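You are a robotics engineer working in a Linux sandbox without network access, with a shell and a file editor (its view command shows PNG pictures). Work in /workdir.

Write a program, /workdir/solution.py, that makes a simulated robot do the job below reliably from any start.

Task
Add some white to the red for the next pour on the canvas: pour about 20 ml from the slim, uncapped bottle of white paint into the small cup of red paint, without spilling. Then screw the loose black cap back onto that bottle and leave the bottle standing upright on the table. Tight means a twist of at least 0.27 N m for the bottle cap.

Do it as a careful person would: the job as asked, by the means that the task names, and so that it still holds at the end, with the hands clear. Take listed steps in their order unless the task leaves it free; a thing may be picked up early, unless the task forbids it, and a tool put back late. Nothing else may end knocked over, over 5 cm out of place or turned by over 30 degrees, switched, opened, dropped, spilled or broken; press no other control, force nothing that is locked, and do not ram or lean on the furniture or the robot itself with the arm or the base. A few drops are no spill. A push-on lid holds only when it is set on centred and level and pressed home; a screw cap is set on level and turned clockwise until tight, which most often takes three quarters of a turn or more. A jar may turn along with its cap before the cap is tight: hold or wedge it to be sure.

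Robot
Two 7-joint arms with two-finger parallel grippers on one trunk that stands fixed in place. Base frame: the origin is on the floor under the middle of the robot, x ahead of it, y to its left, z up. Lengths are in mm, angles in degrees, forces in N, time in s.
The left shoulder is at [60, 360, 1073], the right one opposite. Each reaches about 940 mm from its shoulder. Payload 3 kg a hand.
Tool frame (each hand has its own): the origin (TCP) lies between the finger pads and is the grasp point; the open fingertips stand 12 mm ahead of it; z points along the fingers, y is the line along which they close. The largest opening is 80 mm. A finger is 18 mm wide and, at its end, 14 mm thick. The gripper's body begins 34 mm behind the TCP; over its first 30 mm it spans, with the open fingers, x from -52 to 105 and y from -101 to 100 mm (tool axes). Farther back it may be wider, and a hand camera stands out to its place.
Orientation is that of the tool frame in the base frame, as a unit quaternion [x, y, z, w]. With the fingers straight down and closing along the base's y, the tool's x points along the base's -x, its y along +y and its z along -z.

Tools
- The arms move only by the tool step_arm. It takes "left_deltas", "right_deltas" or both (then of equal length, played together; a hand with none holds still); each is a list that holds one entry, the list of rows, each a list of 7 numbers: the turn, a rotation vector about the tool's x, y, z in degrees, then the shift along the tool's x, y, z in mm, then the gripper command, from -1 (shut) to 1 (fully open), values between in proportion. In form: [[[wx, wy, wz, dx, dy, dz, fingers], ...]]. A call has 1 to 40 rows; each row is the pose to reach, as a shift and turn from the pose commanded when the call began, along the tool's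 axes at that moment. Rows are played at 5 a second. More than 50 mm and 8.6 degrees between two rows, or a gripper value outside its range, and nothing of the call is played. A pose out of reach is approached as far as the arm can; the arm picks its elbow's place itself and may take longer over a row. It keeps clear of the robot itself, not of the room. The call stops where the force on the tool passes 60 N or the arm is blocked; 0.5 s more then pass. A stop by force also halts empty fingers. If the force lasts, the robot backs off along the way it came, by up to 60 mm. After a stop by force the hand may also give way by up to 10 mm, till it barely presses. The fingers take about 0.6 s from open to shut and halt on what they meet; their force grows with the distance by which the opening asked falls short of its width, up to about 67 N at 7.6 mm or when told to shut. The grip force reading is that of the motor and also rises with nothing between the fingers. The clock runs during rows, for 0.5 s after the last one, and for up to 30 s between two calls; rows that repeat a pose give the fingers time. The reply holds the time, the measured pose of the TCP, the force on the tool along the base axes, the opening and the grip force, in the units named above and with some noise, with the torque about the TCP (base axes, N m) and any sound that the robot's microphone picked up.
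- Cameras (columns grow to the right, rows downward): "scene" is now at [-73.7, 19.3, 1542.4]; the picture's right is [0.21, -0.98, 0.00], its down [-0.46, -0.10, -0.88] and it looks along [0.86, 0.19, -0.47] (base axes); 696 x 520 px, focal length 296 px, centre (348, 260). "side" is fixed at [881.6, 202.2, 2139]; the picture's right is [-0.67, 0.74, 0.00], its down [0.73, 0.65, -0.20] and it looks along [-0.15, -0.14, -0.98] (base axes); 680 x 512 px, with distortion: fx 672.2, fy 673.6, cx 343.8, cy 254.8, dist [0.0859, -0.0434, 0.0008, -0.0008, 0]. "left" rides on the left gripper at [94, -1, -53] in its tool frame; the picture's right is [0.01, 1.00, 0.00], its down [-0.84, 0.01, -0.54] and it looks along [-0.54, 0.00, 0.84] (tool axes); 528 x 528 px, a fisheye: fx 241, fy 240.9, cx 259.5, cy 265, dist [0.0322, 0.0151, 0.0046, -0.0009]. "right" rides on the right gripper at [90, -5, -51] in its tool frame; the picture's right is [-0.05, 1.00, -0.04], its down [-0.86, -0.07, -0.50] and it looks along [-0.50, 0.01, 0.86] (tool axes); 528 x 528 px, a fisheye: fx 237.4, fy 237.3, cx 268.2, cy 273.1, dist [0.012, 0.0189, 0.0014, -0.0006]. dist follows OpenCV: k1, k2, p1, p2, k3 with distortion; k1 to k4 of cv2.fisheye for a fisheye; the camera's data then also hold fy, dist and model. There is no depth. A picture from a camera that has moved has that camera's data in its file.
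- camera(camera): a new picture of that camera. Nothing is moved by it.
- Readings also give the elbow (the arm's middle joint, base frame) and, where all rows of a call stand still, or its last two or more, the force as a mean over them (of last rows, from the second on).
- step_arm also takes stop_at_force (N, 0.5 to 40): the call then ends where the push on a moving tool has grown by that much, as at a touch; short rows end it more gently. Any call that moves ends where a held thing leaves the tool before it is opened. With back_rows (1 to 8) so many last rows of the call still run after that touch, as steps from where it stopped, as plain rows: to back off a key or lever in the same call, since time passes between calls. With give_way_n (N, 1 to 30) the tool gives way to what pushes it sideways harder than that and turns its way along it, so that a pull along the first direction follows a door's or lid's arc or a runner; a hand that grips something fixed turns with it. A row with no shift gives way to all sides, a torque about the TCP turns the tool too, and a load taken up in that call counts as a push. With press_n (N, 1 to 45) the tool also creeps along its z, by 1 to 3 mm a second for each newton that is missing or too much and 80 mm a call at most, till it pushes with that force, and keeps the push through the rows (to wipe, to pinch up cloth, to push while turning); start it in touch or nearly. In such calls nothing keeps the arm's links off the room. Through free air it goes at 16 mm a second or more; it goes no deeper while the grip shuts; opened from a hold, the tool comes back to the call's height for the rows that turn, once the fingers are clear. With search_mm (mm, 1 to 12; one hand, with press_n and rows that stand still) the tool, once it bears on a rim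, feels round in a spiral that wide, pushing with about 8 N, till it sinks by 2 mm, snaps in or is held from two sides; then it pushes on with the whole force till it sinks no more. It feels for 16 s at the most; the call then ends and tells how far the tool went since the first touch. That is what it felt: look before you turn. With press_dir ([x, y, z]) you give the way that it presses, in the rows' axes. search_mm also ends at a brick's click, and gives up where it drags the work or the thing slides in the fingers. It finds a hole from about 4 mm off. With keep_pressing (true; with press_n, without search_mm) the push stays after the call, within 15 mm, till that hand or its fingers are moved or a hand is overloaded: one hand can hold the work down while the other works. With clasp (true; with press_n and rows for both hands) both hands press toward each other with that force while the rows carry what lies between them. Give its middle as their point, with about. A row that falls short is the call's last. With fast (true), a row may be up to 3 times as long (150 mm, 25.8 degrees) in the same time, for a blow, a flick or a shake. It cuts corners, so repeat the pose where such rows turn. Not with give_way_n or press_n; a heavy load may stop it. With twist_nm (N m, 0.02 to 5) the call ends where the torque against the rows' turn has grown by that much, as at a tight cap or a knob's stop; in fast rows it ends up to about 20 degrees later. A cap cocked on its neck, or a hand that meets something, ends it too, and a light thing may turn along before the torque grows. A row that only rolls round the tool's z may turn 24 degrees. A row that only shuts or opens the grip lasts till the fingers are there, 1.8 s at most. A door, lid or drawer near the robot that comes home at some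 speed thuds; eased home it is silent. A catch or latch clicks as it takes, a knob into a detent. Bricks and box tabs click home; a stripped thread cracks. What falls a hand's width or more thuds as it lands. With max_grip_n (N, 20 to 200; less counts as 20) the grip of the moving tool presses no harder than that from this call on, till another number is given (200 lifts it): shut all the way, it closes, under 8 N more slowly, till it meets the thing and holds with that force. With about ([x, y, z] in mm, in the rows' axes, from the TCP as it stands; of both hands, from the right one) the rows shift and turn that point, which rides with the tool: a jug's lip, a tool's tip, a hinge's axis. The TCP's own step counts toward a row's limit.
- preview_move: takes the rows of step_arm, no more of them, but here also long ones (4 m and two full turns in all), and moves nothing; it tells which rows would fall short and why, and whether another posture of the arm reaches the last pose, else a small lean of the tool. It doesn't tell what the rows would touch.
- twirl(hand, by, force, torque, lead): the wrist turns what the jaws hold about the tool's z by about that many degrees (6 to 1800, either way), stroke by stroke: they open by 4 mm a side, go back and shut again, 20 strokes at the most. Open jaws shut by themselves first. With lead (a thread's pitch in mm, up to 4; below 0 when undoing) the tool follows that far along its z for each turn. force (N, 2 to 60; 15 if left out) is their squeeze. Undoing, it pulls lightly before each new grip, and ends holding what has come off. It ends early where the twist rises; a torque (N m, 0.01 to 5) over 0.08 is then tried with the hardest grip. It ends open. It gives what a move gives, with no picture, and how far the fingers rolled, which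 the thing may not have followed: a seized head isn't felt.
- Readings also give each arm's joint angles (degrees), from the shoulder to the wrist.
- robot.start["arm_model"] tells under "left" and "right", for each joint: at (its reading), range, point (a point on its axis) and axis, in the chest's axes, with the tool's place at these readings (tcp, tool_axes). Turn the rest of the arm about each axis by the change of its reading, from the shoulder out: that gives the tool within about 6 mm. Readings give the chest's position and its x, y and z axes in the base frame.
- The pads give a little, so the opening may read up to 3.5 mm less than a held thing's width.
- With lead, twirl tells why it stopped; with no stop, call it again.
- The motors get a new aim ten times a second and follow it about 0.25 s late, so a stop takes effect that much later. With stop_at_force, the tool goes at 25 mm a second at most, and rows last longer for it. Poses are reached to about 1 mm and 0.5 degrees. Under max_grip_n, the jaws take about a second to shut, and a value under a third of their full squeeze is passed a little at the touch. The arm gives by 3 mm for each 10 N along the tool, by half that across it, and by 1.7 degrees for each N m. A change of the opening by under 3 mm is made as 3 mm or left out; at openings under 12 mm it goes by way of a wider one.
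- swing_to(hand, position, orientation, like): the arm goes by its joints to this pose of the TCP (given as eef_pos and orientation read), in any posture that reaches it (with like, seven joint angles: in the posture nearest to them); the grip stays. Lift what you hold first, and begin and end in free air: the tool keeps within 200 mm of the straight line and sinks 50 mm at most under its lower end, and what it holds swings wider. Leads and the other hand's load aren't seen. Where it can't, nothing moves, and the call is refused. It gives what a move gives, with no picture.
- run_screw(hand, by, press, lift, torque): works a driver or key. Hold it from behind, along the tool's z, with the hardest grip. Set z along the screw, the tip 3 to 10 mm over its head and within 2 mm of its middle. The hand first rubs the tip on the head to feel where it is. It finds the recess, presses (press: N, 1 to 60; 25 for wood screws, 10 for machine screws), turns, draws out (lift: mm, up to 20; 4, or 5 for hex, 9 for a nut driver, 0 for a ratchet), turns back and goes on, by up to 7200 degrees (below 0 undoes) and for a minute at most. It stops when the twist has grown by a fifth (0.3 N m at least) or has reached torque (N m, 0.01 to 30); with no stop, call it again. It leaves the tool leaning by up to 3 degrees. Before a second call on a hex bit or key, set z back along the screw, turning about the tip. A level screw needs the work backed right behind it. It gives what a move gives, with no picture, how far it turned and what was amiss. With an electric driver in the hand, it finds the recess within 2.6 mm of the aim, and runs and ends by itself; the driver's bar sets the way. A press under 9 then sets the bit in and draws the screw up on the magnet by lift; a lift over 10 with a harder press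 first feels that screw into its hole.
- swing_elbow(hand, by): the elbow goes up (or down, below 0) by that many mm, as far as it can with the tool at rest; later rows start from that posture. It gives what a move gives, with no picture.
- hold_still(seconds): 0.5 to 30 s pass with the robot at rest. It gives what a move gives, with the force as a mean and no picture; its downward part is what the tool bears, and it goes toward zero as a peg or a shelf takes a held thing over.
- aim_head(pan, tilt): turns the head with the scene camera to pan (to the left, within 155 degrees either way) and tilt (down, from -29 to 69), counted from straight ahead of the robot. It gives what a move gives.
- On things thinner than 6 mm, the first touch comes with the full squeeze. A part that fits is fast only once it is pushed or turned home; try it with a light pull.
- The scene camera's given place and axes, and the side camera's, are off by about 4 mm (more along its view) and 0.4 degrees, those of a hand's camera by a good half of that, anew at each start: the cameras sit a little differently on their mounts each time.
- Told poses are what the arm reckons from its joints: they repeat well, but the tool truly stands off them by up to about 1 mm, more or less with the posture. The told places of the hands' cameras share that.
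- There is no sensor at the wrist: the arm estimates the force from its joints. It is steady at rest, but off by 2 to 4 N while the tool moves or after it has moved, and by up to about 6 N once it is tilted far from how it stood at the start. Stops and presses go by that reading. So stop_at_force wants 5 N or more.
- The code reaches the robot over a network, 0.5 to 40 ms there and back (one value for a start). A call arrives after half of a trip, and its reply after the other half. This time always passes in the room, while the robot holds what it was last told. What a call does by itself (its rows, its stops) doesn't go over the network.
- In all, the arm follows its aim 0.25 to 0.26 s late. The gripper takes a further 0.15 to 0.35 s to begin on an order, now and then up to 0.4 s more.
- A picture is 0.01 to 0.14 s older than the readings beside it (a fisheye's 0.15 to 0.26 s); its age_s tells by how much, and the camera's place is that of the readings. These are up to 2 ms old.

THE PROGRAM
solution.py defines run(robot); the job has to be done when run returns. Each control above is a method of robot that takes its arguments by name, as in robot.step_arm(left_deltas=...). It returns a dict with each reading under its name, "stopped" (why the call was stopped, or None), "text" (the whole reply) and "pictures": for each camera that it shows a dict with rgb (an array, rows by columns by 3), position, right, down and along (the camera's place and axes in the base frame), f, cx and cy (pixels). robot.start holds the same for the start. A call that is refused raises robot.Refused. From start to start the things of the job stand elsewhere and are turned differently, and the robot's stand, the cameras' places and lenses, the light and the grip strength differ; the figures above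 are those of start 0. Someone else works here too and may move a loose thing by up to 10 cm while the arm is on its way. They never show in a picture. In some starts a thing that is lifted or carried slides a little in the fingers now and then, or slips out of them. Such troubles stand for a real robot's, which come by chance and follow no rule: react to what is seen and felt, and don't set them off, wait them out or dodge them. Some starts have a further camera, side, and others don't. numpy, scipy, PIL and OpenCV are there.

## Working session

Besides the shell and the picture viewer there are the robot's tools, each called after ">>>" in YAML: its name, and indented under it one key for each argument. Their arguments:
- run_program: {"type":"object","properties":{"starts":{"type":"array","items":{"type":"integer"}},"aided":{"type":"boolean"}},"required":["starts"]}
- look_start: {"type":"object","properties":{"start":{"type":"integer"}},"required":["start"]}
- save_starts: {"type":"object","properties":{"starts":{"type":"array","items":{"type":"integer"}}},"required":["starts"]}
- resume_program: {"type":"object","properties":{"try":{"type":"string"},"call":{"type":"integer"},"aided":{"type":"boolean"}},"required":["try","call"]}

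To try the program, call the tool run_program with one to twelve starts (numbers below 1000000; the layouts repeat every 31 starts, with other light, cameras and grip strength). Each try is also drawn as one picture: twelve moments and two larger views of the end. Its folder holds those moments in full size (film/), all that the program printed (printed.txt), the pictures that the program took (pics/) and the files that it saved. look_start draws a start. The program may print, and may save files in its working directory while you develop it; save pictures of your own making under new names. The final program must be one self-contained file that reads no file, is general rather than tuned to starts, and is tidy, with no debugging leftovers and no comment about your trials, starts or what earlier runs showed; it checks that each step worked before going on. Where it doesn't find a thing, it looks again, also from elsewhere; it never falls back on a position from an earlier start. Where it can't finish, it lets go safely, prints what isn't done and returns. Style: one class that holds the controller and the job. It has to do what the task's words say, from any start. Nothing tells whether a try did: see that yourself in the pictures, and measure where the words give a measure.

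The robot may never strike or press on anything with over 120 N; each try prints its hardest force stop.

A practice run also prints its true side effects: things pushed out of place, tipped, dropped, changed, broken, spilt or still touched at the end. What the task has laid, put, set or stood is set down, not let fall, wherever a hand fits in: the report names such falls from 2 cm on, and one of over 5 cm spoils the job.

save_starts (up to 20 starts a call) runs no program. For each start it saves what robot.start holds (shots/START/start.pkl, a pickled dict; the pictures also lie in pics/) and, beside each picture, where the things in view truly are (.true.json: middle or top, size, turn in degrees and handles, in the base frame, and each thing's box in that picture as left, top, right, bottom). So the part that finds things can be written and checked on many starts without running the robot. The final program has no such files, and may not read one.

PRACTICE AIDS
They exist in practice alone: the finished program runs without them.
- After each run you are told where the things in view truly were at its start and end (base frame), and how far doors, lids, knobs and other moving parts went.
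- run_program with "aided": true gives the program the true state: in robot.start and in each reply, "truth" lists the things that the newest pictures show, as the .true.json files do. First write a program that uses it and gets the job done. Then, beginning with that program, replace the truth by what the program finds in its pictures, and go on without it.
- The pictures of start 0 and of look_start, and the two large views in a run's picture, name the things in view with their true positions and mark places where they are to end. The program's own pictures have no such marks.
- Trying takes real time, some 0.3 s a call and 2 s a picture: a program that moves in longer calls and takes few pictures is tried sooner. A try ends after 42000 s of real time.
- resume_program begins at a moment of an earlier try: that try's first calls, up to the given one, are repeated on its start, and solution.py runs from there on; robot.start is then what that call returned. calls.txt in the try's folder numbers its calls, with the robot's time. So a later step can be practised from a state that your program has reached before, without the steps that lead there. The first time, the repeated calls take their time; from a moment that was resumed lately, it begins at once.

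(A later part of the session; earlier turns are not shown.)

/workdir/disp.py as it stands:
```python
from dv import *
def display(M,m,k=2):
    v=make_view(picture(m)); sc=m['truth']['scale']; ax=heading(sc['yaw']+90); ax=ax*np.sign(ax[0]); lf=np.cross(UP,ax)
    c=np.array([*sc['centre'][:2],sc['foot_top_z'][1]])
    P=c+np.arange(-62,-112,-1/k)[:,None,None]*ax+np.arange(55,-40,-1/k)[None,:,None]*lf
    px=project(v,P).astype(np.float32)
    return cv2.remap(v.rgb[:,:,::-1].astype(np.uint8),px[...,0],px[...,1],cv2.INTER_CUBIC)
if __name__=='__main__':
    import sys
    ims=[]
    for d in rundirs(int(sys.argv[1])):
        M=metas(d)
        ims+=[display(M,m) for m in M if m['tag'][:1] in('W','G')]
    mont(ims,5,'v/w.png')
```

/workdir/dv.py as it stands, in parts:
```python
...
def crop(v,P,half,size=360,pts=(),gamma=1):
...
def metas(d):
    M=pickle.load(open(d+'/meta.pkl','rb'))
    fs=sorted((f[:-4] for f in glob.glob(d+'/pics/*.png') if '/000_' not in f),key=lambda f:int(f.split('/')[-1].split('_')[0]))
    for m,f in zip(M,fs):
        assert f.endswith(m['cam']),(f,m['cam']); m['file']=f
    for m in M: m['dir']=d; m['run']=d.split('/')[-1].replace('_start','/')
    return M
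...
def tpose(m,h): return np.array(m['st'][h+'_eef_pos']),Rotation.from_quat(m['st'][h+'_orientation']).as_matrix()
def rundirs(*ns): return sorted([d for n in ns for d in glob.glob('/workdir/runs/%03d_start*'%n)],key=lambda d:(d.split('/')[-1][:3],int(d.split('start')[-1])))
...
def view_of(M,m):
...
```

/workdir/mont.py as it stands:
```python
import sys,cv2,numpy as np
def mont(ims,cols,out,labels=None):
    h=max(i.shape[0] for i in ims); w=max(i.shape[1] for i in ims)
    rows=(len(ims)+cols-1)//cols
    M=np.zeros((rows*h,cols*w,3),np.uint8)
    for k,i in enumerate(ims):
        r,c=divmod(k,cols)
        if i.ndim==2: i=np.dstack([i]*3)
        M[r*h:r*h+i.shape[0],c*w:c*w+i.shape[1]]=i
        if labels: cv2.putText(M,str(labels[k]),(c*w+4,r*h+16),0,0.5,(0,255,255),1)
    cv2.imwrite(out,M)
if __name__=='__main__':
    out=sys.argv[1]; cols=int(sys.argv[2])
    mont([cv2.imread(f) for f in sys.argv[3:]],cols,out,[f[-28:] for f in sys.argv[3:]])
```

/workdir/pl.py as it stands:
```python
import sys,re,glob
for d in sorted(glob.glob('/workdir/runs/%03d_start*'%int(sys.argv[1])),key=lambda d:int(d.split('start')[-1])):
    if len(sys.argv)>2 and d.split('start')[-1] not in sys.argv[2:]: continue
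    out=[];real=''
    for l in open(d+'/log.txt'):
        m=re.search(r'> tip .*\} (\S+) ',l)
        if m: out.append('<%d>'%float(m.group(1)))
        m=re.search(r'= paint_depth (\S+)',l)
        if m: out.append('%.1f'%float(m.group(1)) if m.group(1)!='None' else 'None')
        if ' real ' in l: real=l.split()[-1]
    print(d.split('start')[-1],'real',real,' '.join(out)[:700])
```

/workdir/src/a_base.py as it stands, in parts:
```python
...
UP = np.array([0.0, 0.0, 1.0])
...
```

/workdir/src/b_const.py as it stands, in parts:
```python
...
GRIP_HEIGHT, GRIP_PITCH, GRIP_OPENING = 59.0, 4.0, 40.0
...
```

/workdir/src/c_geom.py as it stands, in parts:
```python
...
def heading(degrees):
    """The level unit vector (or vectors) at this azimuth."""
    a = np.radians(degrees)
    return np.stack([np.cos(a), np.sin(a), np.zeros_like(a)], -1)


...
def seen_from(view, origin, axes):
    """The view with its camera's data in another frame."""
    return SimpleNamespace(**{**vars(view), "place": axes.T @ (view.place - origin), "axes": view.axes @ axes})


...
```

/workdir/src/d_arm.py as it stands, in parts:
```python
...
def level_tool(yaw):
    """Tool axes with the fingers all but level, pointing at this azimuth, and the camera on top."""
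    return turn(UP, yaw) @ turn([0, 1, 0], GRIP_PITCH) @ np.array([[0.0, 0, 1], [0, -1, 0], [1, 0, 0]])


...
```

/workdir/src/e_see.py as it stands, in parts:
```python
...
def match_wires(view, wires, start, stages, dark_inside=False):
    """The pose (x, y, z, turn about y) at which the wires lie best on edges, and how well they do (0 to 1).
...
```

>>> run_program:
  starts: [27,58,89,120,151,182,213,244]
  aided: true

```text
start 27: the program ran to its end; ended at 249 s after 205 calls; force stops 0; side effects: cup red was pushed out of place; picture: runs/023_start27/film.png
truly, at the start (base frame, mm): white paint bottle middle [778.0, -66.0, 872.0], turned 60.0 degrees; red paint cup middle [769.0, 34.0, 821.0], turned 58.0 degrees; bottle cap middle [786.0, -261.0, 803.0], turned -90.0 degrees
truly, at the end (base frame, mm): white paint bottle middle [789.0, -352.0, 872.0], turned 13.0 degrees; red paint cup middle [948.0, -215.0, 839.0], turned 38.0 degrees
truly, parts that move: scale tare button slides from 0 (shut) to 2 (open) mm: -0 at the start, -0 to -0 on the way, -0 at the end; spray bottle trigger turns from 0 (shut) to 20 (open) degrees: -0 at the start, -0 to -0 on the way, -0 at the end; orange pot lid turns from 0 (shut) to 130 (open) degrees: -0 at the start, -0 to -0 on the way, -0 at the end

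start 58: the program ran to its end; ended at 216 s after 184 calls; force stops 0; side effects: cup red was pushed out of place; picture: runs/023_start58/film.png
truly, at the start (base frame, mm): white paint bottle middle [778.0, -66.0, 872.0], turned 60.0 degrees; red paint cup middle [769.0, 34.0, 821.0], turned 58.0 degrees; bottle cap middle [786.0, -261.0, 803.0], turned -90.0 degrees
truly, at the end (base frame, mm): white paint bottle middle [785.0, -349.0, 872.0], turned 4.0 degrees; red paint cup middle [947.0, -213.0, 839.0], turned 39.0 degrees
truly, parts that move: scale tare button slides from 0 (shut) to 2 (open) mm: -0 at the start, -0 to -0 on the way, -0 at the end; spray bottle trigger turns from 0 (shut) to 20 (open) degrees: -0 at the start, -0 to -0 on the way, -0 at the end; orange pot lid turns from 0 (shut) to 130 (open) degrees: -0 at the start, -0 to -0 on the way, -0 at the end

start 89: the program ran to its end; ended at 257 s after 218 calls; force stops 0; side effects: cup red was pushed out of place; picture: runs/023_start89/film.png
truly, at the start (base frame, mm): white paint bottle middle [778.0, -66.0, 872.0], turned 60.0 degrees; red paint cup middle [769.0, 34.0, 821.0], turned 58.0 degrees; bottle cap middle [786.0, -261.0, 803.0], turned -90.0 degrees
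truly, at the end (base frame, mm): white paint bottle middle [781.0, -346.0, 872.0], turned 13.0 degrees; red paint cup middle [948.0, -214.0, 839.0], turned 38.0 degrees
truly, parts that move: scale tare button slides from 0 (shut) to 2 (open) mm: -0 at the start, -0 to -0 on the way, -0 at the end; spray bottle trigger turns from 0 (shut) to 20 (open) degrees: -0 at the start, -0 to -0 on the way, -0 at the end; orange pot lid turns from 0 (shut) to 130 (open) degrees: -0 at the start, -0 to -0 on the way, -0 at the end

start 120: the program ran to its end; ended at 264 s after 232 calls; force stops 0; side effects: cup red was pushed out of place; picture: runs/023_start120/film.png
truly, at the start (base frame, mm): white paint bottle middle [778.0, -66.0, 872.0], turned 60.0 degrees; red paint cup middle [769.0, 34.0, 821.0], turned 58.0 degrees; bottle cap middle [786.0, -261.0, 803.0], turned -90.0 degrees
truly, at the end (base frame, mm): white paint bottle middle [789.0, -351.0, 872.0], turned 11.0 degrees; red paint cup middle [948.0, -213.0, 839.0], turned 39.0 degrees
truly, parts that move: scale tare button slides from 0 (shut) to 2 (open) mm: -0 at the start, -0 to -0 on the way, -0 at the end; spray bottle trigger turns from 0 (shut) to 20 (open) degrees: -0 at the start, -0 to -0 on the way, -0 at the end; orange pot lid turns from 0 (shut) to 130 (open) degrees: -0 at the start, -0 to -0 on the way, -0 at the end

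start 151: the program ran to its end; ended at 250 s after 213 calls; force stops 0; side effects: cup red was pushed out of place; picture: runs/023_start151/film.png
truly, at the start (base frame, mm): white paint bottle middle [778.0, -66.0, 872.0], turned 60.0 degrees; red paint cup middle [769.0, 34.0, 821.0], turned 58.0 degrees; bottle cap middle [786.0, -261.0, 803.0], turned -90.0 degrees
truly, at the end (base frame, mm): white paint bottle middle [780.0, -345.0, 872.0], turned 11.0 degrees; red paint cup middle [948.0, -213.0, 839.0], turned 38.0 degrees
truly, parts that move: scale tare button slides from 0 (shut) to 2 (open) mm: -0 at the start, -0 to -0 on the way, -0 at the end; spray bottle trigger turns from 0 (shut) to 20 (open) degrees: -0 at the start, -0 to -0 on the way, -0 at the end; orange pot lid turns from 0 (shut) to 130 (open) degrees: -0 at the start, -0 to -0 on the way, -0 at the end

start 182: the program ran to its end; ended at 239 s after 212 calls; force stops 0; side effects: cup red was pushed out of place; picture: runs/023_start182/film.png
truly, at the start (base frame, mm): white paint bottle middle [778.0, -66.0, 872.0], turned 60.0 degrees; red paint cup middle [769.0, 34.0, 821.0], turned 58.0 degrees; bottle cap middle [786.0, -261.0, 803.0], turned -90.0 degrees
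truly, at the end (base frame, mm): white paint bottle middle [785.0, -348.0, 872.0], turned 10.0 degrees; red paint cup middle [947.0, -213.0, 839.0], turned 39.0 degrees
truly, parts that move: scale tare button slides from 0 (shut) to 2 (open) mm: -0 at the start, -0 to -0 on the way, -0 at the end; spray bottle trigger turns from 0 (shut) to 20 (open) degrees: -0 at the start, -0 to -0 on the way, -0 at the end; orange pot lid turns from 0 (shut) to 130 (open) degrees: -0 at the start, -0 to -0 on the way, -0 at the end

start 213: the program ran to its end; ended at 140 s after 141 calls; force stops 0; side effects: bottle white is still touched; picture: runs/023_start213/film.png
truly, at the start (base frame, mm): white paint bottle middle [778.0, -66.0, 872.0], turned 60.0 degrees; red paint cup middle [769.0, 34.0, 821.0], turned 58.0 degrees
truly, at the end (base frame, mm): white paint bottle middle [761.0, -151.0, 873.0], turned 19.0 degrees; red paint cup middle [769.0, 34.0, 821.0], turned 58.0 degrees; bottle cap middle [786.0, -261.0, 803.0], turned -90.0 degrees; scale tare button middle [891.0, -258.0, 814.0], slid to -0.0 (shut 0.0, open 2.0); green-tipped stir stick middle [963.0, -62.0, 843.0], turned 159.0 degrees; green paint cup middle [986.0, -70.0, 821.0], turned -43.0 degrees; scale middle [987.0, -223.0, 804.0], turned -103.0 degrees; sponge middle [909.0, -416.0, 811.0]; blue-tipped stir stick middle [1099.0, -30.0, 841.0], turned -144.0 degrees; blue paint cup middle [1116.0, -18.0, 821.0], turned -40.0 degrees; clear mixing cup middle [1177.0, -275.0, 821.0], turned -113.0 degrees
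truly, parts that move: scale tare button slides from 0 (shut) to 2 (open) mm: -0 at the start, -0 to -0 on the way, -0 at the end
Traceback (most recent call last):
  File "solution.py", line 1295, in g
    try: r = f(*a, **k)
             ~^^^^^^^^^
  File "solution.py", line 955, in check_grip
    raise RuntimeError("the bottle has slid in the fingers")
RuntimeError: the bottle has slid in the fingers

start 244: the program ran to its end; ended at 227 s after 183 calls; force stops 0; side effects: cup red was pushed out of place; picture: runs/023_start244/film.png
truly, at the start (base frame, mm): white paint bottle middle [778.0, -66.0, 872.0], turned 60.0 degrees; red paint cup middle [769.0, 34.0, 821.0], turned 58.0 degrees; bottle cap middle [786.0, -261.0, 803.0], turned -90.0 degrees; scale tare button middle [891.0, -258.0, 814.0], slid to -0.0 (shut 0.0, open 2.0)
truly, at the end (base frame, mm): white paint bottle middle [790.0, -350.0, 872.0], turned 10.0 degrees; red paint cup middle [948.0, -215.0, 839.0], turned 38.0 degrees
truly, parts that move: scale tare button slides from 0 (shut) to 2 (open) mm: -0 at the start, -0 to -0 on the way, -0 at the end; spray bottle trigger turns from 0 (shut) to 20 (open) degrees: -0 at the start, -0 to -0 on the way, -0 at the end; orange pot lid turns from 0 (shut) to 130 (open) degrees: -0 at the start, -0 to -0 on the way, -0 at the end
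```

```bash
cd /workdir && python pl.py 23; grep -h "STUCK" runs/023*/log.txt; W=170 ./lg 23 213 | grep -B12 "! \|Traceback" | head -30;  cat > t17.py <<'E'
from disp import *
R=25.6
def level(view,mouth,lean):
    out=heading(np.linspace(-70,70,50)); wires=(R*out,np.cross(UP,out))
    pose,score=match_wires(view,wires,[2,0,25-GRIP_HEIGHT,0],[((0,1,20,0),(1,0.5,0.5,1)),((0,0.4,1,0),(0.2,0.2,0.1,1))])
    return pose[2]+GRIP_HEIGHT,score
ims=[];lab=[]
for d in rundirs(23):
    M=metas(d); print(M[0]['run'],end=': '); last=0
    for m in M:
        if m['tag']=='see_paint' and last!='see_paint': print('|',end=' ')
        last=m['tag']
        if m['tag'] in('check_grip','level'):
            p,T=tpose(m,'left'); print('%.1f(%.1f)'%level(seen_from(view_of(M,m),p,T@level_tool(0).T),0,0),end=' ')
        if m['tag'][:1]=='W': ims.append(display(M,m,1.4)); lab.append(M[0]['run'][4:]+m['tag'][1])
    print()
mont(ims,8,'v/w.png',lab)
E
python t17.py
```

```text
27 real  <60> 21.7 <84> 22.1 <91> 22.2 22.2 <92> 22.1 22.1 <93> 22.2 22.1 <94> 23.3 22.5 <95> 22.3 22.0 <96> 21.1 21.1 <97> 19.1 <60> 18.2 18.4 <0> <84> <98> 18.8 18.9 18.9 <99> 19.0 19.1 19.1 <60> 18.5 18.5 <0>
58 real  <60> 21.6 <84> 22.5 <91> 22.6 22.6 <92> 22.5 22.5 <93> 22.5 22.5 <94> 22.6 22.5 <95> 23.0 23.1 <96> 22.6 21.8 <97> 21.0 20.2 <98> 19.3 18.6 <99> 17.2 <60> 15.8 15.8 <0>
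89 real  <60> 21.7 <84> 22.4 <91> 22.4 22.5 <92> 22.5 22.5 <93> 22.5 22.5 <94> 22.5 22.5 <95> 23.6 23.1 <96> 22.8 22.5 <97> 21.6 21.5 <98> 21.2 20.0 <99> 18.8 18.4 <100> 18.1 <60> 17.4 17.4 <0> <84> <101> 17.8 17.8 17.8 <102> 17.9 17.9 17.8 <60> 17.4 17.3 <0>
120 real  <60> 21.6 <84> 21.3 <91> 21.5 21.6 <92> 22.0 22.0 <93> 21.8 21.8 <94> 21.9 21.9 <95> 22.0 21.9 <96> 21.9 21.8 <97> 23.4 22.8 <98> <99> <100> 19.7 18.5 <101> 18.1 18.3 <102> <103> 15.4 <60> 14.2 14.3 <0> <84> <104> 15.8 15.6 <105> 15.6 15.5 15.4 <60> 15.2 15.2 <0>
151 real  <60> 21.2 <84> 22.2 <91> 22.5 22.4 <92> 22.2 22.4 <93> 22.3 22.3 <94> 22.2 22.3 <95> 22.3 22.3 <96> 24.3 23.0 <97> 22.4 22.0 <98> 21.1 20.6 <99> 18.7 <60> 18.2 18.6 <0> <84> <100> 19.0 18.5 19.0 <101> 19.2 19.0 19.3 <60> 18.3 18.2 <0>
182 real  <60> 21.6 <84> 21.7 <91> 22.1 22.0 <92> 22.1 22.0 <93> <94> <95> <96> <97> <98> <99> <100> <101> <102> <103> <104> <105> <60> 9.4 9.3 <0>
213 real  <60> 21.1 <84> 22.0 <91> 22.1 22.0 <92> 22.0 22.1 <93> 22.0 22.0 <94> 22.0 22.0 <95> 22.9 22.4 <96> 22.3 22.4 <97> 22.6 21.4 <98> 20.5 20.4 <99> 19.3 <60> 17.5 17.3 <0> <84> <100> 18.7 18.6 18.6 <101> 18.5 18.4 18.3 <60> 17.6 17.6 <0>
244 real  <60> 21.6 <84> 22.3 <91> 22.1 22.2 <92> 22.1 22.0 <93> 22.2 22.1 <94> 22.2 22.1 <95> 21.9 21.5 <96> 21.6 22.5 <97> 20.8 20.5 <98> 20.3 18.2 <60> 17.7 17.6 <0>
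127 116.7   = see_paint (17.63 [767 35 847.6])
127 116.7 > tip {yaw=13.23 way=-36.77 tilt=60 lift=0 cost=0 merit=25} 0 6
130 120.5 pic 48 r1017 left [691.6 89.4 943.9] 50.50 bottle[692, 89, 961] t0 cup[769, 34, 821] t0 cap[786, -261, 803] t0
132 123 pic 49 r1021 left [691.6 89.4 943.8] 50.50 bottle[692, 89, 961] t0 cup[769, 34, 821] t0 cap[786, -261, 803] t0
134 126.5 pic 50 r1026 left [691.6 89.4 943.8] 50.50 bottle[692, 89, 961] t0 cup[769, 34, 821] t0 cap[786, -261, 803] t0
136 131.1 pic 51 r1032 left [691.6 89.4 943.8] 50.50 bottle[692, 89, 961] t1 cup[769, 34, 821] t0 cap[786, -261, 803] t0
136 131.1 > stand_bottle [760 -150 794.2] 0 22
138 135.3 > touch_down left 30
139 138.7      step_arm ["stopped in row 14 (left hand): FORCE [758.7 -150.7 855.5] [-0.8 -1.6 0.1] 50.20
139 138.7   = touch_down True
141 139.7 pic 52 r1063 left [758.7 -150.7 855.5] 50.20 bottle[761, -151, 873] t3 cup[769, 34, 821] t0 cap[786, -261, 803] t0
141 139.7   = match_wires ([8 -0.4 88.2 0.5] 0.42)
141 139.7 Traceback (most recent call last):
023/27: 33.0(0.9) 33.4(0.9) | 27.1(0.7) 27.1(0.8) 27.1(0.8) 27.0(0.8) | 12.9(0.6) 13.0(0.7) 20.6(0.7) 20.2(0.7) 19.5(0.9) 
023/58: 32.9(0.9) 33.1(0.9) | 24.1(0.6) 24.2(0.6) 24.1(0.6) 24.1(0.6) 18.8(0.7) 
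023/89: 29.8(0.9) 29.4(0.9) | 18.8(0.4) 18.9(0.4) 19.1(0.4) 18.8(0.5) | 15.0(0.8) 14.7(0.8) 14.9(0.8) 14.6(0.8) 13.9(0.8) 
023/120: 25.3(0.9) 25.7(0.9) | 10.8(0.9) 10.6(0.9) 11.0(0.9) 10.9(0.9) | 4.1(0.7) 4.1(0.7) 4.1(0.8) 4.1(0.8) 18.4(0.6) 
023/151: 32.3(0.9) 32.2(0.9) | 18.9(0.7) 25.5(0.6) 18.3(0.7) 18.8(0.7) | 19.5(0.5) 19.0(0.6) 18.6(0.6) 18.4(0.6) 19.0(0.9) 
023/182: 33.0(0.9) 32.7(0.9) | 4.1(0.7) 4.1(0.7) 4.1(0.7) 4.1(0.7) 18.3(0.8) 
023/213: 28.9(0.9) 29.9(0.9) | 15.5(0.6) 21.4(0.6) 21.3(0.6) 21.1(0.6) | 14.6(0.6) 14.3(0.6) 14.3(0.7) 14.2(0.7) 10.0(0.6) 
023/244: 30.5(0.9) 30.3(0.9) | 23.9(0.6) 24.6(0.5) 24.3(0.6) 24.3(0.7) 24.7(0.8) 
```

View /workdir/v/w.png

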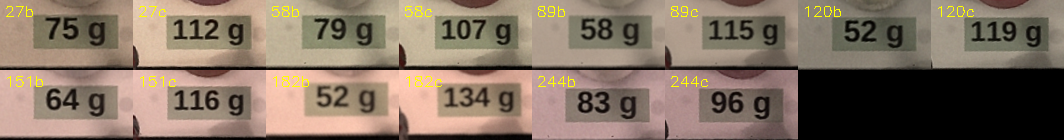

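```bash
cd /workdir && cat > t18.py <<'E'
from dv import *
ims=[];lab=[]
for s in (27,58,151,213):
    M=metas(f'/workdir/runs/023_start{s}'); G=[m for m in M if m['tag'] in('check_grip','level')]
    for k in (1,2,5,-2,-1):
        m=G[k]; v=view_of(M,m); p,R=tpose(m,'left'); im=crop(v,p-30*UP,62,240).astype(float)
        im=np.clip(im/np.percentile(im[20:150],97)*235,0,255).astype(np.uint8); ims.append(im[:200]); lab.append('%d %d'%(s,k))
mont(ims,5,'v/b1.png',lab)
M=metas('/workdir/runs/023_start182'); P=[m for m in M if m['tag']=='see_paint']
M2=metas('/workdir/runs/023_start120'); P2=[m for m in M2 if m['tag']=='see_paint']; M3=metas('/workdir/runs/023_start213')
mont([cv2.imread(m['file']+'.png')[:400,130:] for m in (P[12],P2[16],M3[-1])],3,'v/b2.png')
E
python t18.py; ./lg 23 182 "find_rim|paint_depth| ! " | sed -n '12,20p'; ./lg 23 120 "find_rim|paint_depth| ! " | sed -n '32,42p'; ./lg 23 213 match_wires | cut -d'(' -f2 | awk '{printf "%s ", $NF}'
```

```text
61 64.3   = find_rim [767.8 35.8 848.9]
61 64.3   = paint_depth 22.04
64 66.2   = find_rim None
64 66.2 ! the cup isn't under the bottle
66 67.2   = find_rim None
66 67.2 ! the cup isn't under the bottle
69 69.1   = find_rim None
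69 69.1 ! the cup isn't under the bottle
71 70.2   = find_rim None
85 78   = find_rim [766.8 34.2 847.1]
85 78   = paint_depth 22.77
88 79.9   = find_rim None
88 79.9 ! the cup isn't under the bottle
90 80.9   = find_rim None
90 80.9 ! the cup isn't under the bottle
93 82.7   = find_rim None
93 82.7 ! the cup isn't under the bottle
95 83.8   = find_rim None
95 83.8 ! the cup isn't under the bottle
98 85.6   = find_rim [766.6 34 847.7]
0.65) 0.64) 0.62) 0.52) 0.56) 0.50) 0.48) 0.48) 0.44) 0.44) 0.42) 0.44) 0.43) 0.42) 0.41) 0.43) 0.46) 0.48) 0.45) 0.44) 0.46) 0.42) 0.43) 0.41) 0.45) 0.50) 0.49) 0.49) 0.52) 0.46) 0.49) 0.42) 0.41) 0.42) 
```

View /workdir/v/b1.png

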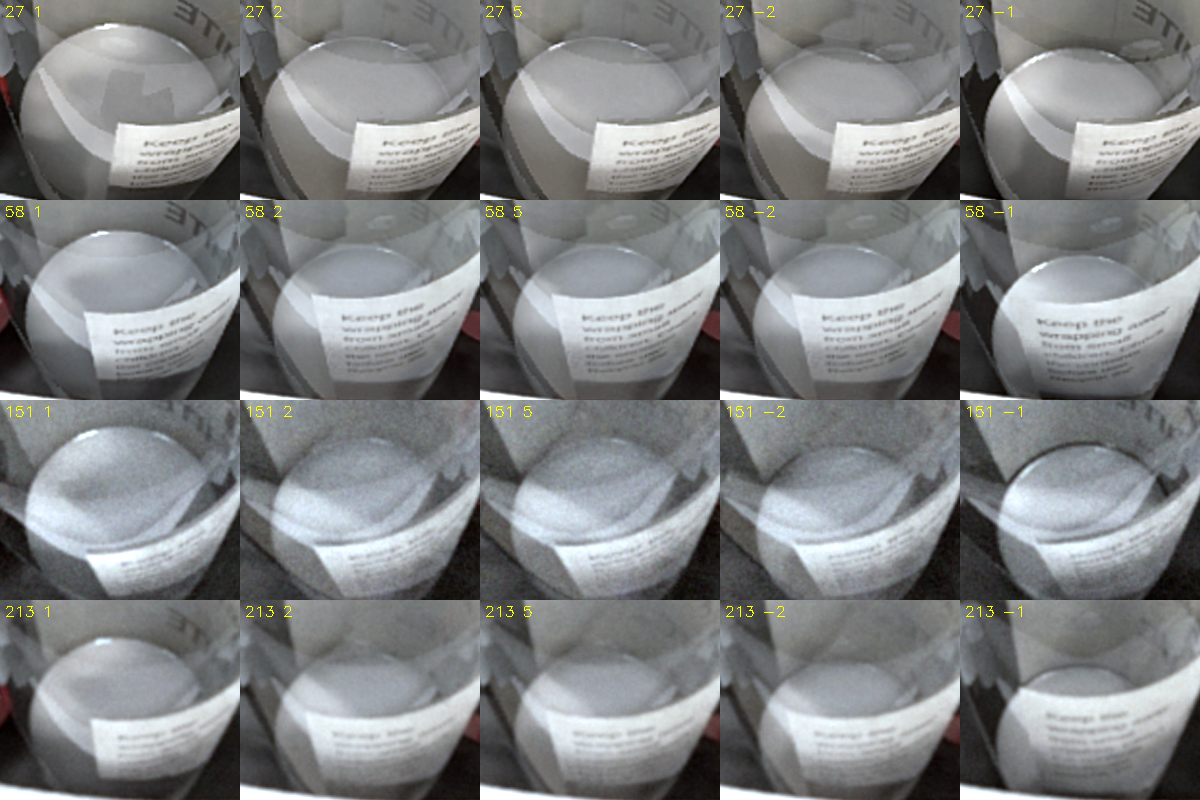

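View /workdir/v/b2.png

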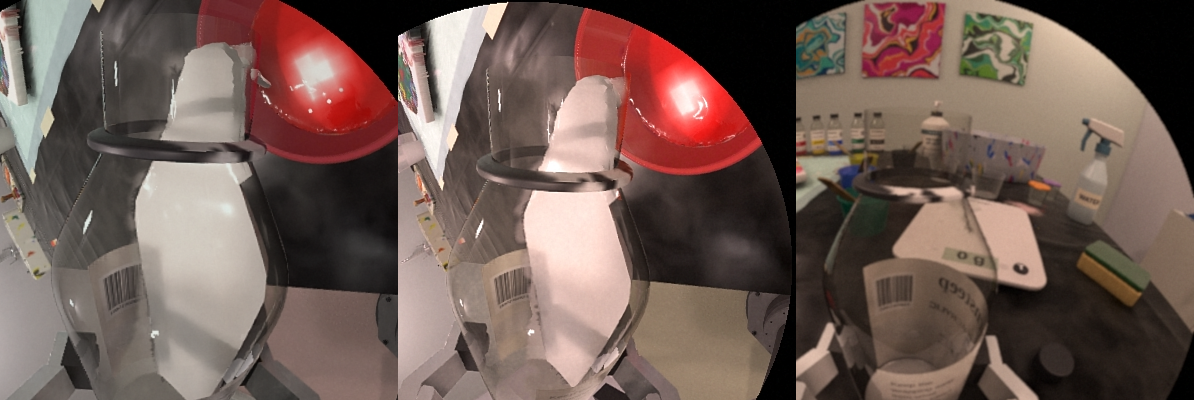

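```bash
cd /workdir && ls . src dev && wc -l src/*.py && cat src/a_base.py src/b_const.py src/c_geom.py src/d_arm.py
```

```text
.:
cam.py
dev
disp.py
dv.py
e1.py
e2.py
e3.py
e4.py
e5.py
e6.py
ed.py
events.py
k2.py
kin.py
lg
lib.py
mkmaps.py
mkw
mont.py
pics
pk.py
pl.py
runs
shots
simplan.py
simplan2.py
solution.py
src
start0
stick.py
summ.py
t.py
t1.py
t10.py
t11.py
t12.py
t13.py
t14.py
t15.py
t16.py
t17.py
t18.py
t2.py
t3.py
t4.py
t5.py
t6.py
t7.py
t8.py
t9.py
v
wv.py

dev:
collect.py
nopour.py
trace.py
weigh.py
x1.py
x2.py
x3.py
x4.py

src:
a_base.py
b_const.py
c_geom.py
d_arm.py
e_see.py
m_job.py
n_look.py
o_bottle.py
p_pour.py
q_cap.py
   15 src/a_base.py
   30 src/b_const.py
  137 src/c_geom.py
   73 src/d_arm.py
  234 src/e_see.py
  291 src/m_job.py
  119 src/n_look.py
  123 src/o_bottle.py
   85 src/p_pour.py
  169 src/q_cap.py
 1276 total
"""Pour about 20 ml of white paint into the cup of red paint, then screw the cap onto the bottle.

Lengths are in mm, angles in degrees and volumes in ml. Places are in the base frame unless they
are said to be in a tool frame.
"""
from types import SimpleNamespace

import cv2
import numpy as np
from scipy import ndimage
from scipy.optimize import least_squares
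from scipy.spatial.transform import Rotation

UP = np.array([0.0, 0.0, 1.0])
HANDS = ("left", "right")

# The robot
PAD_CORNER = (7.15, 9.35, -3.45)  # the seam between pad and finger: tool x, depth behind the pad's face, tool z
FINGER_AHEAD = 12.0
STRAIGHT_ELBOW = 28.0
HAND_BALLS = np.array(
    [(x, side * y, z, radius) for side in (-1, 1) for x, y, z, radius in
     [(0, 47, 2, 12), (0, 55, -14, 13), (0, 64, -27, 14), (0, 83, -54, 24), (0, 75, -78, 30), (0, 42, -64, 32),
      (45, 45, -120, 26)]]
    + [(0, 0, -64, 32), (-35, 0, -58, 21), (95, 0, -62, 25), (60, 0, -85, 20), (0, 0, -120, 48),
       (0, 0, -165, 50), (0, 0, -215, 55)], float)

# The things, at their usual size
TABLE_HEIGHT, TABLE_THICKNESS = 800.0, 35.0
BOTTLE_RADIUS, BOTTLE_HEIGHT, LABEL_TOP, NECK_RADIUS = 26.7, 152.0, 92.0, 11.5
CUP_RADIUS, CUP_FOOT_RADIUS, CUP_HEIGHT = 35.0, 25.5, 52.5
MENISCUS = 2.5  # how far above its level the paint's edge shows on the cup's wall
CAP_RADIUS, CAP_HEIGHT = 14.8, 15.4
CAP_SEATED, CAP_HOME = 10.0, 12.9  # how far the cap's rim lies under the mouth: set on, and screwed down

# The job
DOSE = 20.0
TIGHT = 0.45  # N m, well over the 0.27 that are asked for
GRIP_HEIGHT, GRIP_PITCH, GRIP_OPENING = 59.0, 4.0, 40.0
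USUAL_MOUTH = (BOTTLE_HEIGHT - GRIP_HEIGHT) * UP
STAND_OFF, CARRY_HEIGHT, OVERHEAD = 90.0, 80.0, 210.0
LOOK_TILT, FIRST_TILT, LAST_TILT = 60.0, 84.0, 112.0
NARROW_ROOM, WIDE_ROOM = 110.0, 200.0
STROKE = 70.0
ATTEMPTS = 6


# ---------------------------------------------------------------- geometry

def turn(axis, degrees):
    """The matrix of a turn about an axis."""
    axis = np.asarray(axis, float)
    return Rotation.from_rotvec(axis / np.linalg.norm(axis) * np.radians(degrees)).as_matrix()


def heading(degrees):
    """The level unit vector (or vectors) at this azimuth."""
    a = np.radians(degrees)
    return np.stack([np.cos(a), np.sin(a), np.zeros_like(a)], -1)


def azimuth(vector):
    return np.degrees(np.arctan2(vector[..., 1], vector[..., 0]))


def unit(vector):
    return vector / np.maximum(np.linalg.norm(vector, axis=-1, keepdims=True), 1e-9)


def apart(a, b):
    """The level distance between two places."""
    return np.linalg.norm((np.asarray(a) - np.asarray(b))[..., :2], axis=-1)


def spokes(count):
    return heading(np.arange(count) * 360.0 / count)


def grid(xs, ys, zs):
    return np.stack(np.meshgrid(xs, ys, zs, indexing="ij"), -1).astype(float)


# ---------------------------------------------------------------- pictures

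def make_view(picture):
    """A picture with its camera's data, and the image planes that the searches work on."""
    u, _, vt = np.linalg.svd(np.array([picture["right"], picture["down"], picture["along"]], float))
    rgb = np.asarray(picture["rgb"], np.float32)
    fisheye = picture.get("model") == "fisheye"
    return SimpleNamespace(
        rgb=rgb, grey=rgb.mean(2), place=np.array(picture["position"], float), axes=u @ vt,
        focal=np.array([picture["f"], picture.get("fy", picture["f"])]),
        centre=np.array([picture["cx"], picture["cy"]]) - 0.5,
        lens=np.array(picture["dist"], float) if fisheye else None,
        valid=np.ones(rgb.shape[:2], np.float32))


def seen_from(view, origin, axes):
    """The view with its camera's data in another frame."""
    return SimpleNamespace(**{**vars(view), "place": axes.T @ (view.place - origin), "axes": view.axes @ axes})


def project(view, points):
    """The pixels (column, row) at which the view shows the points."""
    local = (points - view.place) @ view.axes.T
    if view.lens is None:
        flat = local[..., :2] / np.maximum(local[..., 2:], 1e-3)
    else:
        off_axis = np.maximum(np.hypot(local[..., 0], local[..., 1]), 1e-9)
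        angle = np.arctan2(off_axis, local[..., 2])
        square, k = np.minimum(angle, 1.6) ** 2, view.lens
        bent = angle * (1 + square * (k[0] + square * (k[1] + square * (k[2] + square * k[3]))))
        flat = local[..., :2] * (bent / off_axis)[..., None]
    return flat * view.focal + view.centre


def read(image, pixels):
    """The values of an image plane at these pixels; zero outside the picture."""
    return ndimage.map_coordinates(image, [pixels[..., 1], pixels[..., 0]], order=1)


def fit_edges(sights, outline, guess, reaches, stiffness=0.0):
    """Fit a model to the places where an image falls off most steeply.

    sights is a list of (view, image). outline(view, parameters) gives points on the model's edges,
    the edges' directions there, and directions toward their dim side. Each round looks as many
    pixels to either side as its entry of reaches says. Returns the parameters, the share of edge
    points that agree with them, and the median contrast at those.
    """
    guess = np.array(guess, float)
    best = guess
    for reach in reaches:
        steps = np.arange(-reach - 1.5, reach + 1.6, 0.25)
        found = []
        for view, image in sights:
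            points, along, outward = outline(view, best)
            pixels = project(view, points)
            normal = unit(project(view, points + 0.1 * along) - pixels)[:, ::-1] * [1, -1]
            normal *= np.sign(((project(view, points + 0.1 * outward) - pixels) * normal).sum(1))[:, None]
            lines = pixels[:, None] + normal[:, None] * steps[:, None]
            fall = -4 * ndimage.gaussian_filter1d(read(image, lines), 3, axis=1, order=1)[:, 6:-6]
            shift = steps[6:-6][fall.argmax(1)]
            usable = (read(view.valid, lines).min(1) > 0.99) & (np.abs(shift) < reach) & (fall.max(1) > 0)
            found.append((view, pixels + normal * shift[:, None], normal, usable, fall.max(1)))
        usable = np.concatenate([f[3] for f in found])
        if usable.sum() < 8:
            return best, 0.0, 0.0

        def misfit(parameters):
            errors = [((project(view, outline(view, parameters)[0]) - aim) * normal).sum(1)[use]
                      for view, aim, normal, use, _ in found]
            return np.concatenate(errors + [(parameters - guess) * stiffness])

        fit = least_squares(misfit, best, loss="cauchy", f_scale=max(0.4, reach / 6))
        best = fit.x
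    agree = np.abs(fit.fun[:usable.sum()]) < 0.9
    contrast = np.concatenate([f[4] for f in found])[usable][agree]
    return best, agree.sum() / len(usable), float(np.median(contrast)) if agree.any() else 0.0


def camera_offset(view, gap):
    """How far a hand camera stands from its told place, judged by the seams behind the finger pads.

    The view is given in the tool frame. Returns None where the seams aren't seen.
    """
    x, depth, z = PAD_CORNER
    run = np.linspace(1.5, 14, 12)[:, None]
    points, along, inward = [], [], []
    for side in (-1, 1):
        for direction in ([0, 0, 1.0], [-1.0, 0, 0]):
            points.append([x, side * (gap / 2 + depth), z] + run * direction)
            along.append(0 * run + direction)
            inward.append(0 * run + [0, -side, 0])
    points, along, inward = (np.concatenate(part) for part in (points, along, inward))
    image = np.log(cv2.GaussianBlur(view.grey, (0, 0), 0.8) + 20)
    span = np.arange(-12, 12.1, 1.0)
    offsets = grid(span, span, span).reshape(-1, 1, 3)
    step = (read(image, project(view, points - 1.2 * inward - offsets))
            - read(image, project(view, points + 1.2 * inward - offsets)))
    start = offsets[np.minimum(step, 0.5).sum(1).argmax(), 0]
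    offset, share, _ = fit_edges([(view, view.grey)], lambda _, d: (points - d, along, inward), start, (3, 2))
    return offset if share > 0.7 else None


# ---------------------------------------------------------------- arms

def level_tool(yaw):
    """Tool axes with the fingers all but level, pointing at this azimuth, and the camera on top."""
    return turn(UP, yaw) @ turn([0, 1, 0], GRIP_PITCH) @ np.array([[0.0, 0, 1], [0, -1, 0], [1, 0, 0]])


def down_tool(yaw, lean=0.0):
    """Tool axes with the fingers down and the camera facing this azimuth; lean tips the fingers that way."""
    return turn(UP, yaw) @ turn([0, 1, 0], -lean) @ np.diag([-1.0, 1.0, -1.0])


def make_arm(start, hand):
    model, chest = start["arm_model"][hand], np.array(start["chest position"])
    to_base = np.array(start["chest axes"])
    return SimpleNamespace(
        at=np.array(model["at"]), limits=np.array(model["range"]), mirror=1 if hand == "left" else -1,
        points=np.array(model["point"]) @ to_base + chest, axes=unit(np.array(model["axis"]) @ to_base),
        tcp=np.array(model["tcp"]) @ to_base + chest, tool=(np.array(model["tool_axes"]) @ to_base).T)


def arm_frames(arm, joints):
    """For each row of joint angles: the tool's place and axes, and the joints' points and axes."""
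    count = len(joints)
    rotation, shift = np.tile(np.eye(3), (count, 1, 1)), np.zeros((count, 3))
    points, axes = [], []
    for point, axis, change in zip(arm.points, arm.axes, np.radians(joints - arm.at).T):
        points.append(rotation @ point + shift)
        axes.append(rotation @ axis)
        rotation = rotation @ Rotation.from_rotvec(change[:, None] * axis).as_matrix()
        shift = points[-1] - rotation @ point
    return rotation @ arm.tcp + shift, rotation @ arm.tool, np.stack(points, 1), np.stack(axes, 1)


def arm_reach(arm, joints, places, tools, rounds=14):
    """Bring each posture to its pose by small joint steps.

    Returns the postures and their slack: the degrees left to the nearest joint limit or to a
    stretched elbow, below zero where the pose isn't reached.
    """
    low, high = arm.limits.T.copy()
    low[3] = STRAIGHT_ELBOW
    for _ in range(rounds):
        tcp, tool, points, axes = arm_frames(arm, joints)
        twist = Rotation.from_matrix(tools @ tool.transpose(0, 2, 1)).as_rotvec()
        error = np.concatenate([(places - tcp) / 300, twist], 1)
        rates = np.concatenate([np.cross(axes, tcp[:, None] - points) / 300, axes], 2)
        step = rates @ np.linalg.solve(rates.transpose(0, 2, 1) @ rates + 1e-3 * np.eye(6), error[..., None])
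        step = np.degrees(step[..., 0])
        joints = np.clip(joints + step / np.maximum(1, np.abs(step).max(1, keepdims=True) / 20), low, high)
    slack = np.minimum(joints - low, high - joints).min(1)
    return joints, np.where(np.abs(error).max(1) < 0.005, slack, -99.0)


def arm_balls(arm, joints):
    """For each posture, balls (x, y, z, radius) that fill out the open hand, the wrist and the forearm."""
    tcp, tool, points, axes = arm_frames(arm, joints)
    wrist, elbow, across = points[:, 5], points[:, 3], -arm.mirror * axes[:, 5]
    links = [wrist, wrist + 80 * across, wrist + 80 * across + 0.25 * (elbow - wrist), (wrist + elbow) / 2, elbow]
    centres = np.concatenate([tcp[:, None] + HAND_BALLS[:, :3] @ tool.transpose(0, 2, 1), np.stack(links, 1)], 1)
    radii = np.concatenate([HAND_BALLS[:, 3], [58, 52, 50, 70, 75]])
    return np.concatenate([centres, np.broadcast_to(radii[:, None], (*centres.shape[:2], 1))], 2)


def room_left(balls, posts):
    """For each set of balls, the least distance to any upright cylinder (x, y, top, radius)."""
    posts = np.array(posts, float).reshape(-1, 4)
    beside = apart(balls[:, :, None], posts) - posts[:, 3]
    above = balls[:, :, None, 2] - posts[:, 2]
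    distance = np.hypot(np.maximum(beside, 0), np.maximum(above, 0)) + np.minimum(np.maximum(beside, above), 0)
    return (distance - balls[:, :, None, 3]).min((1, 2), initial=999.0)
```

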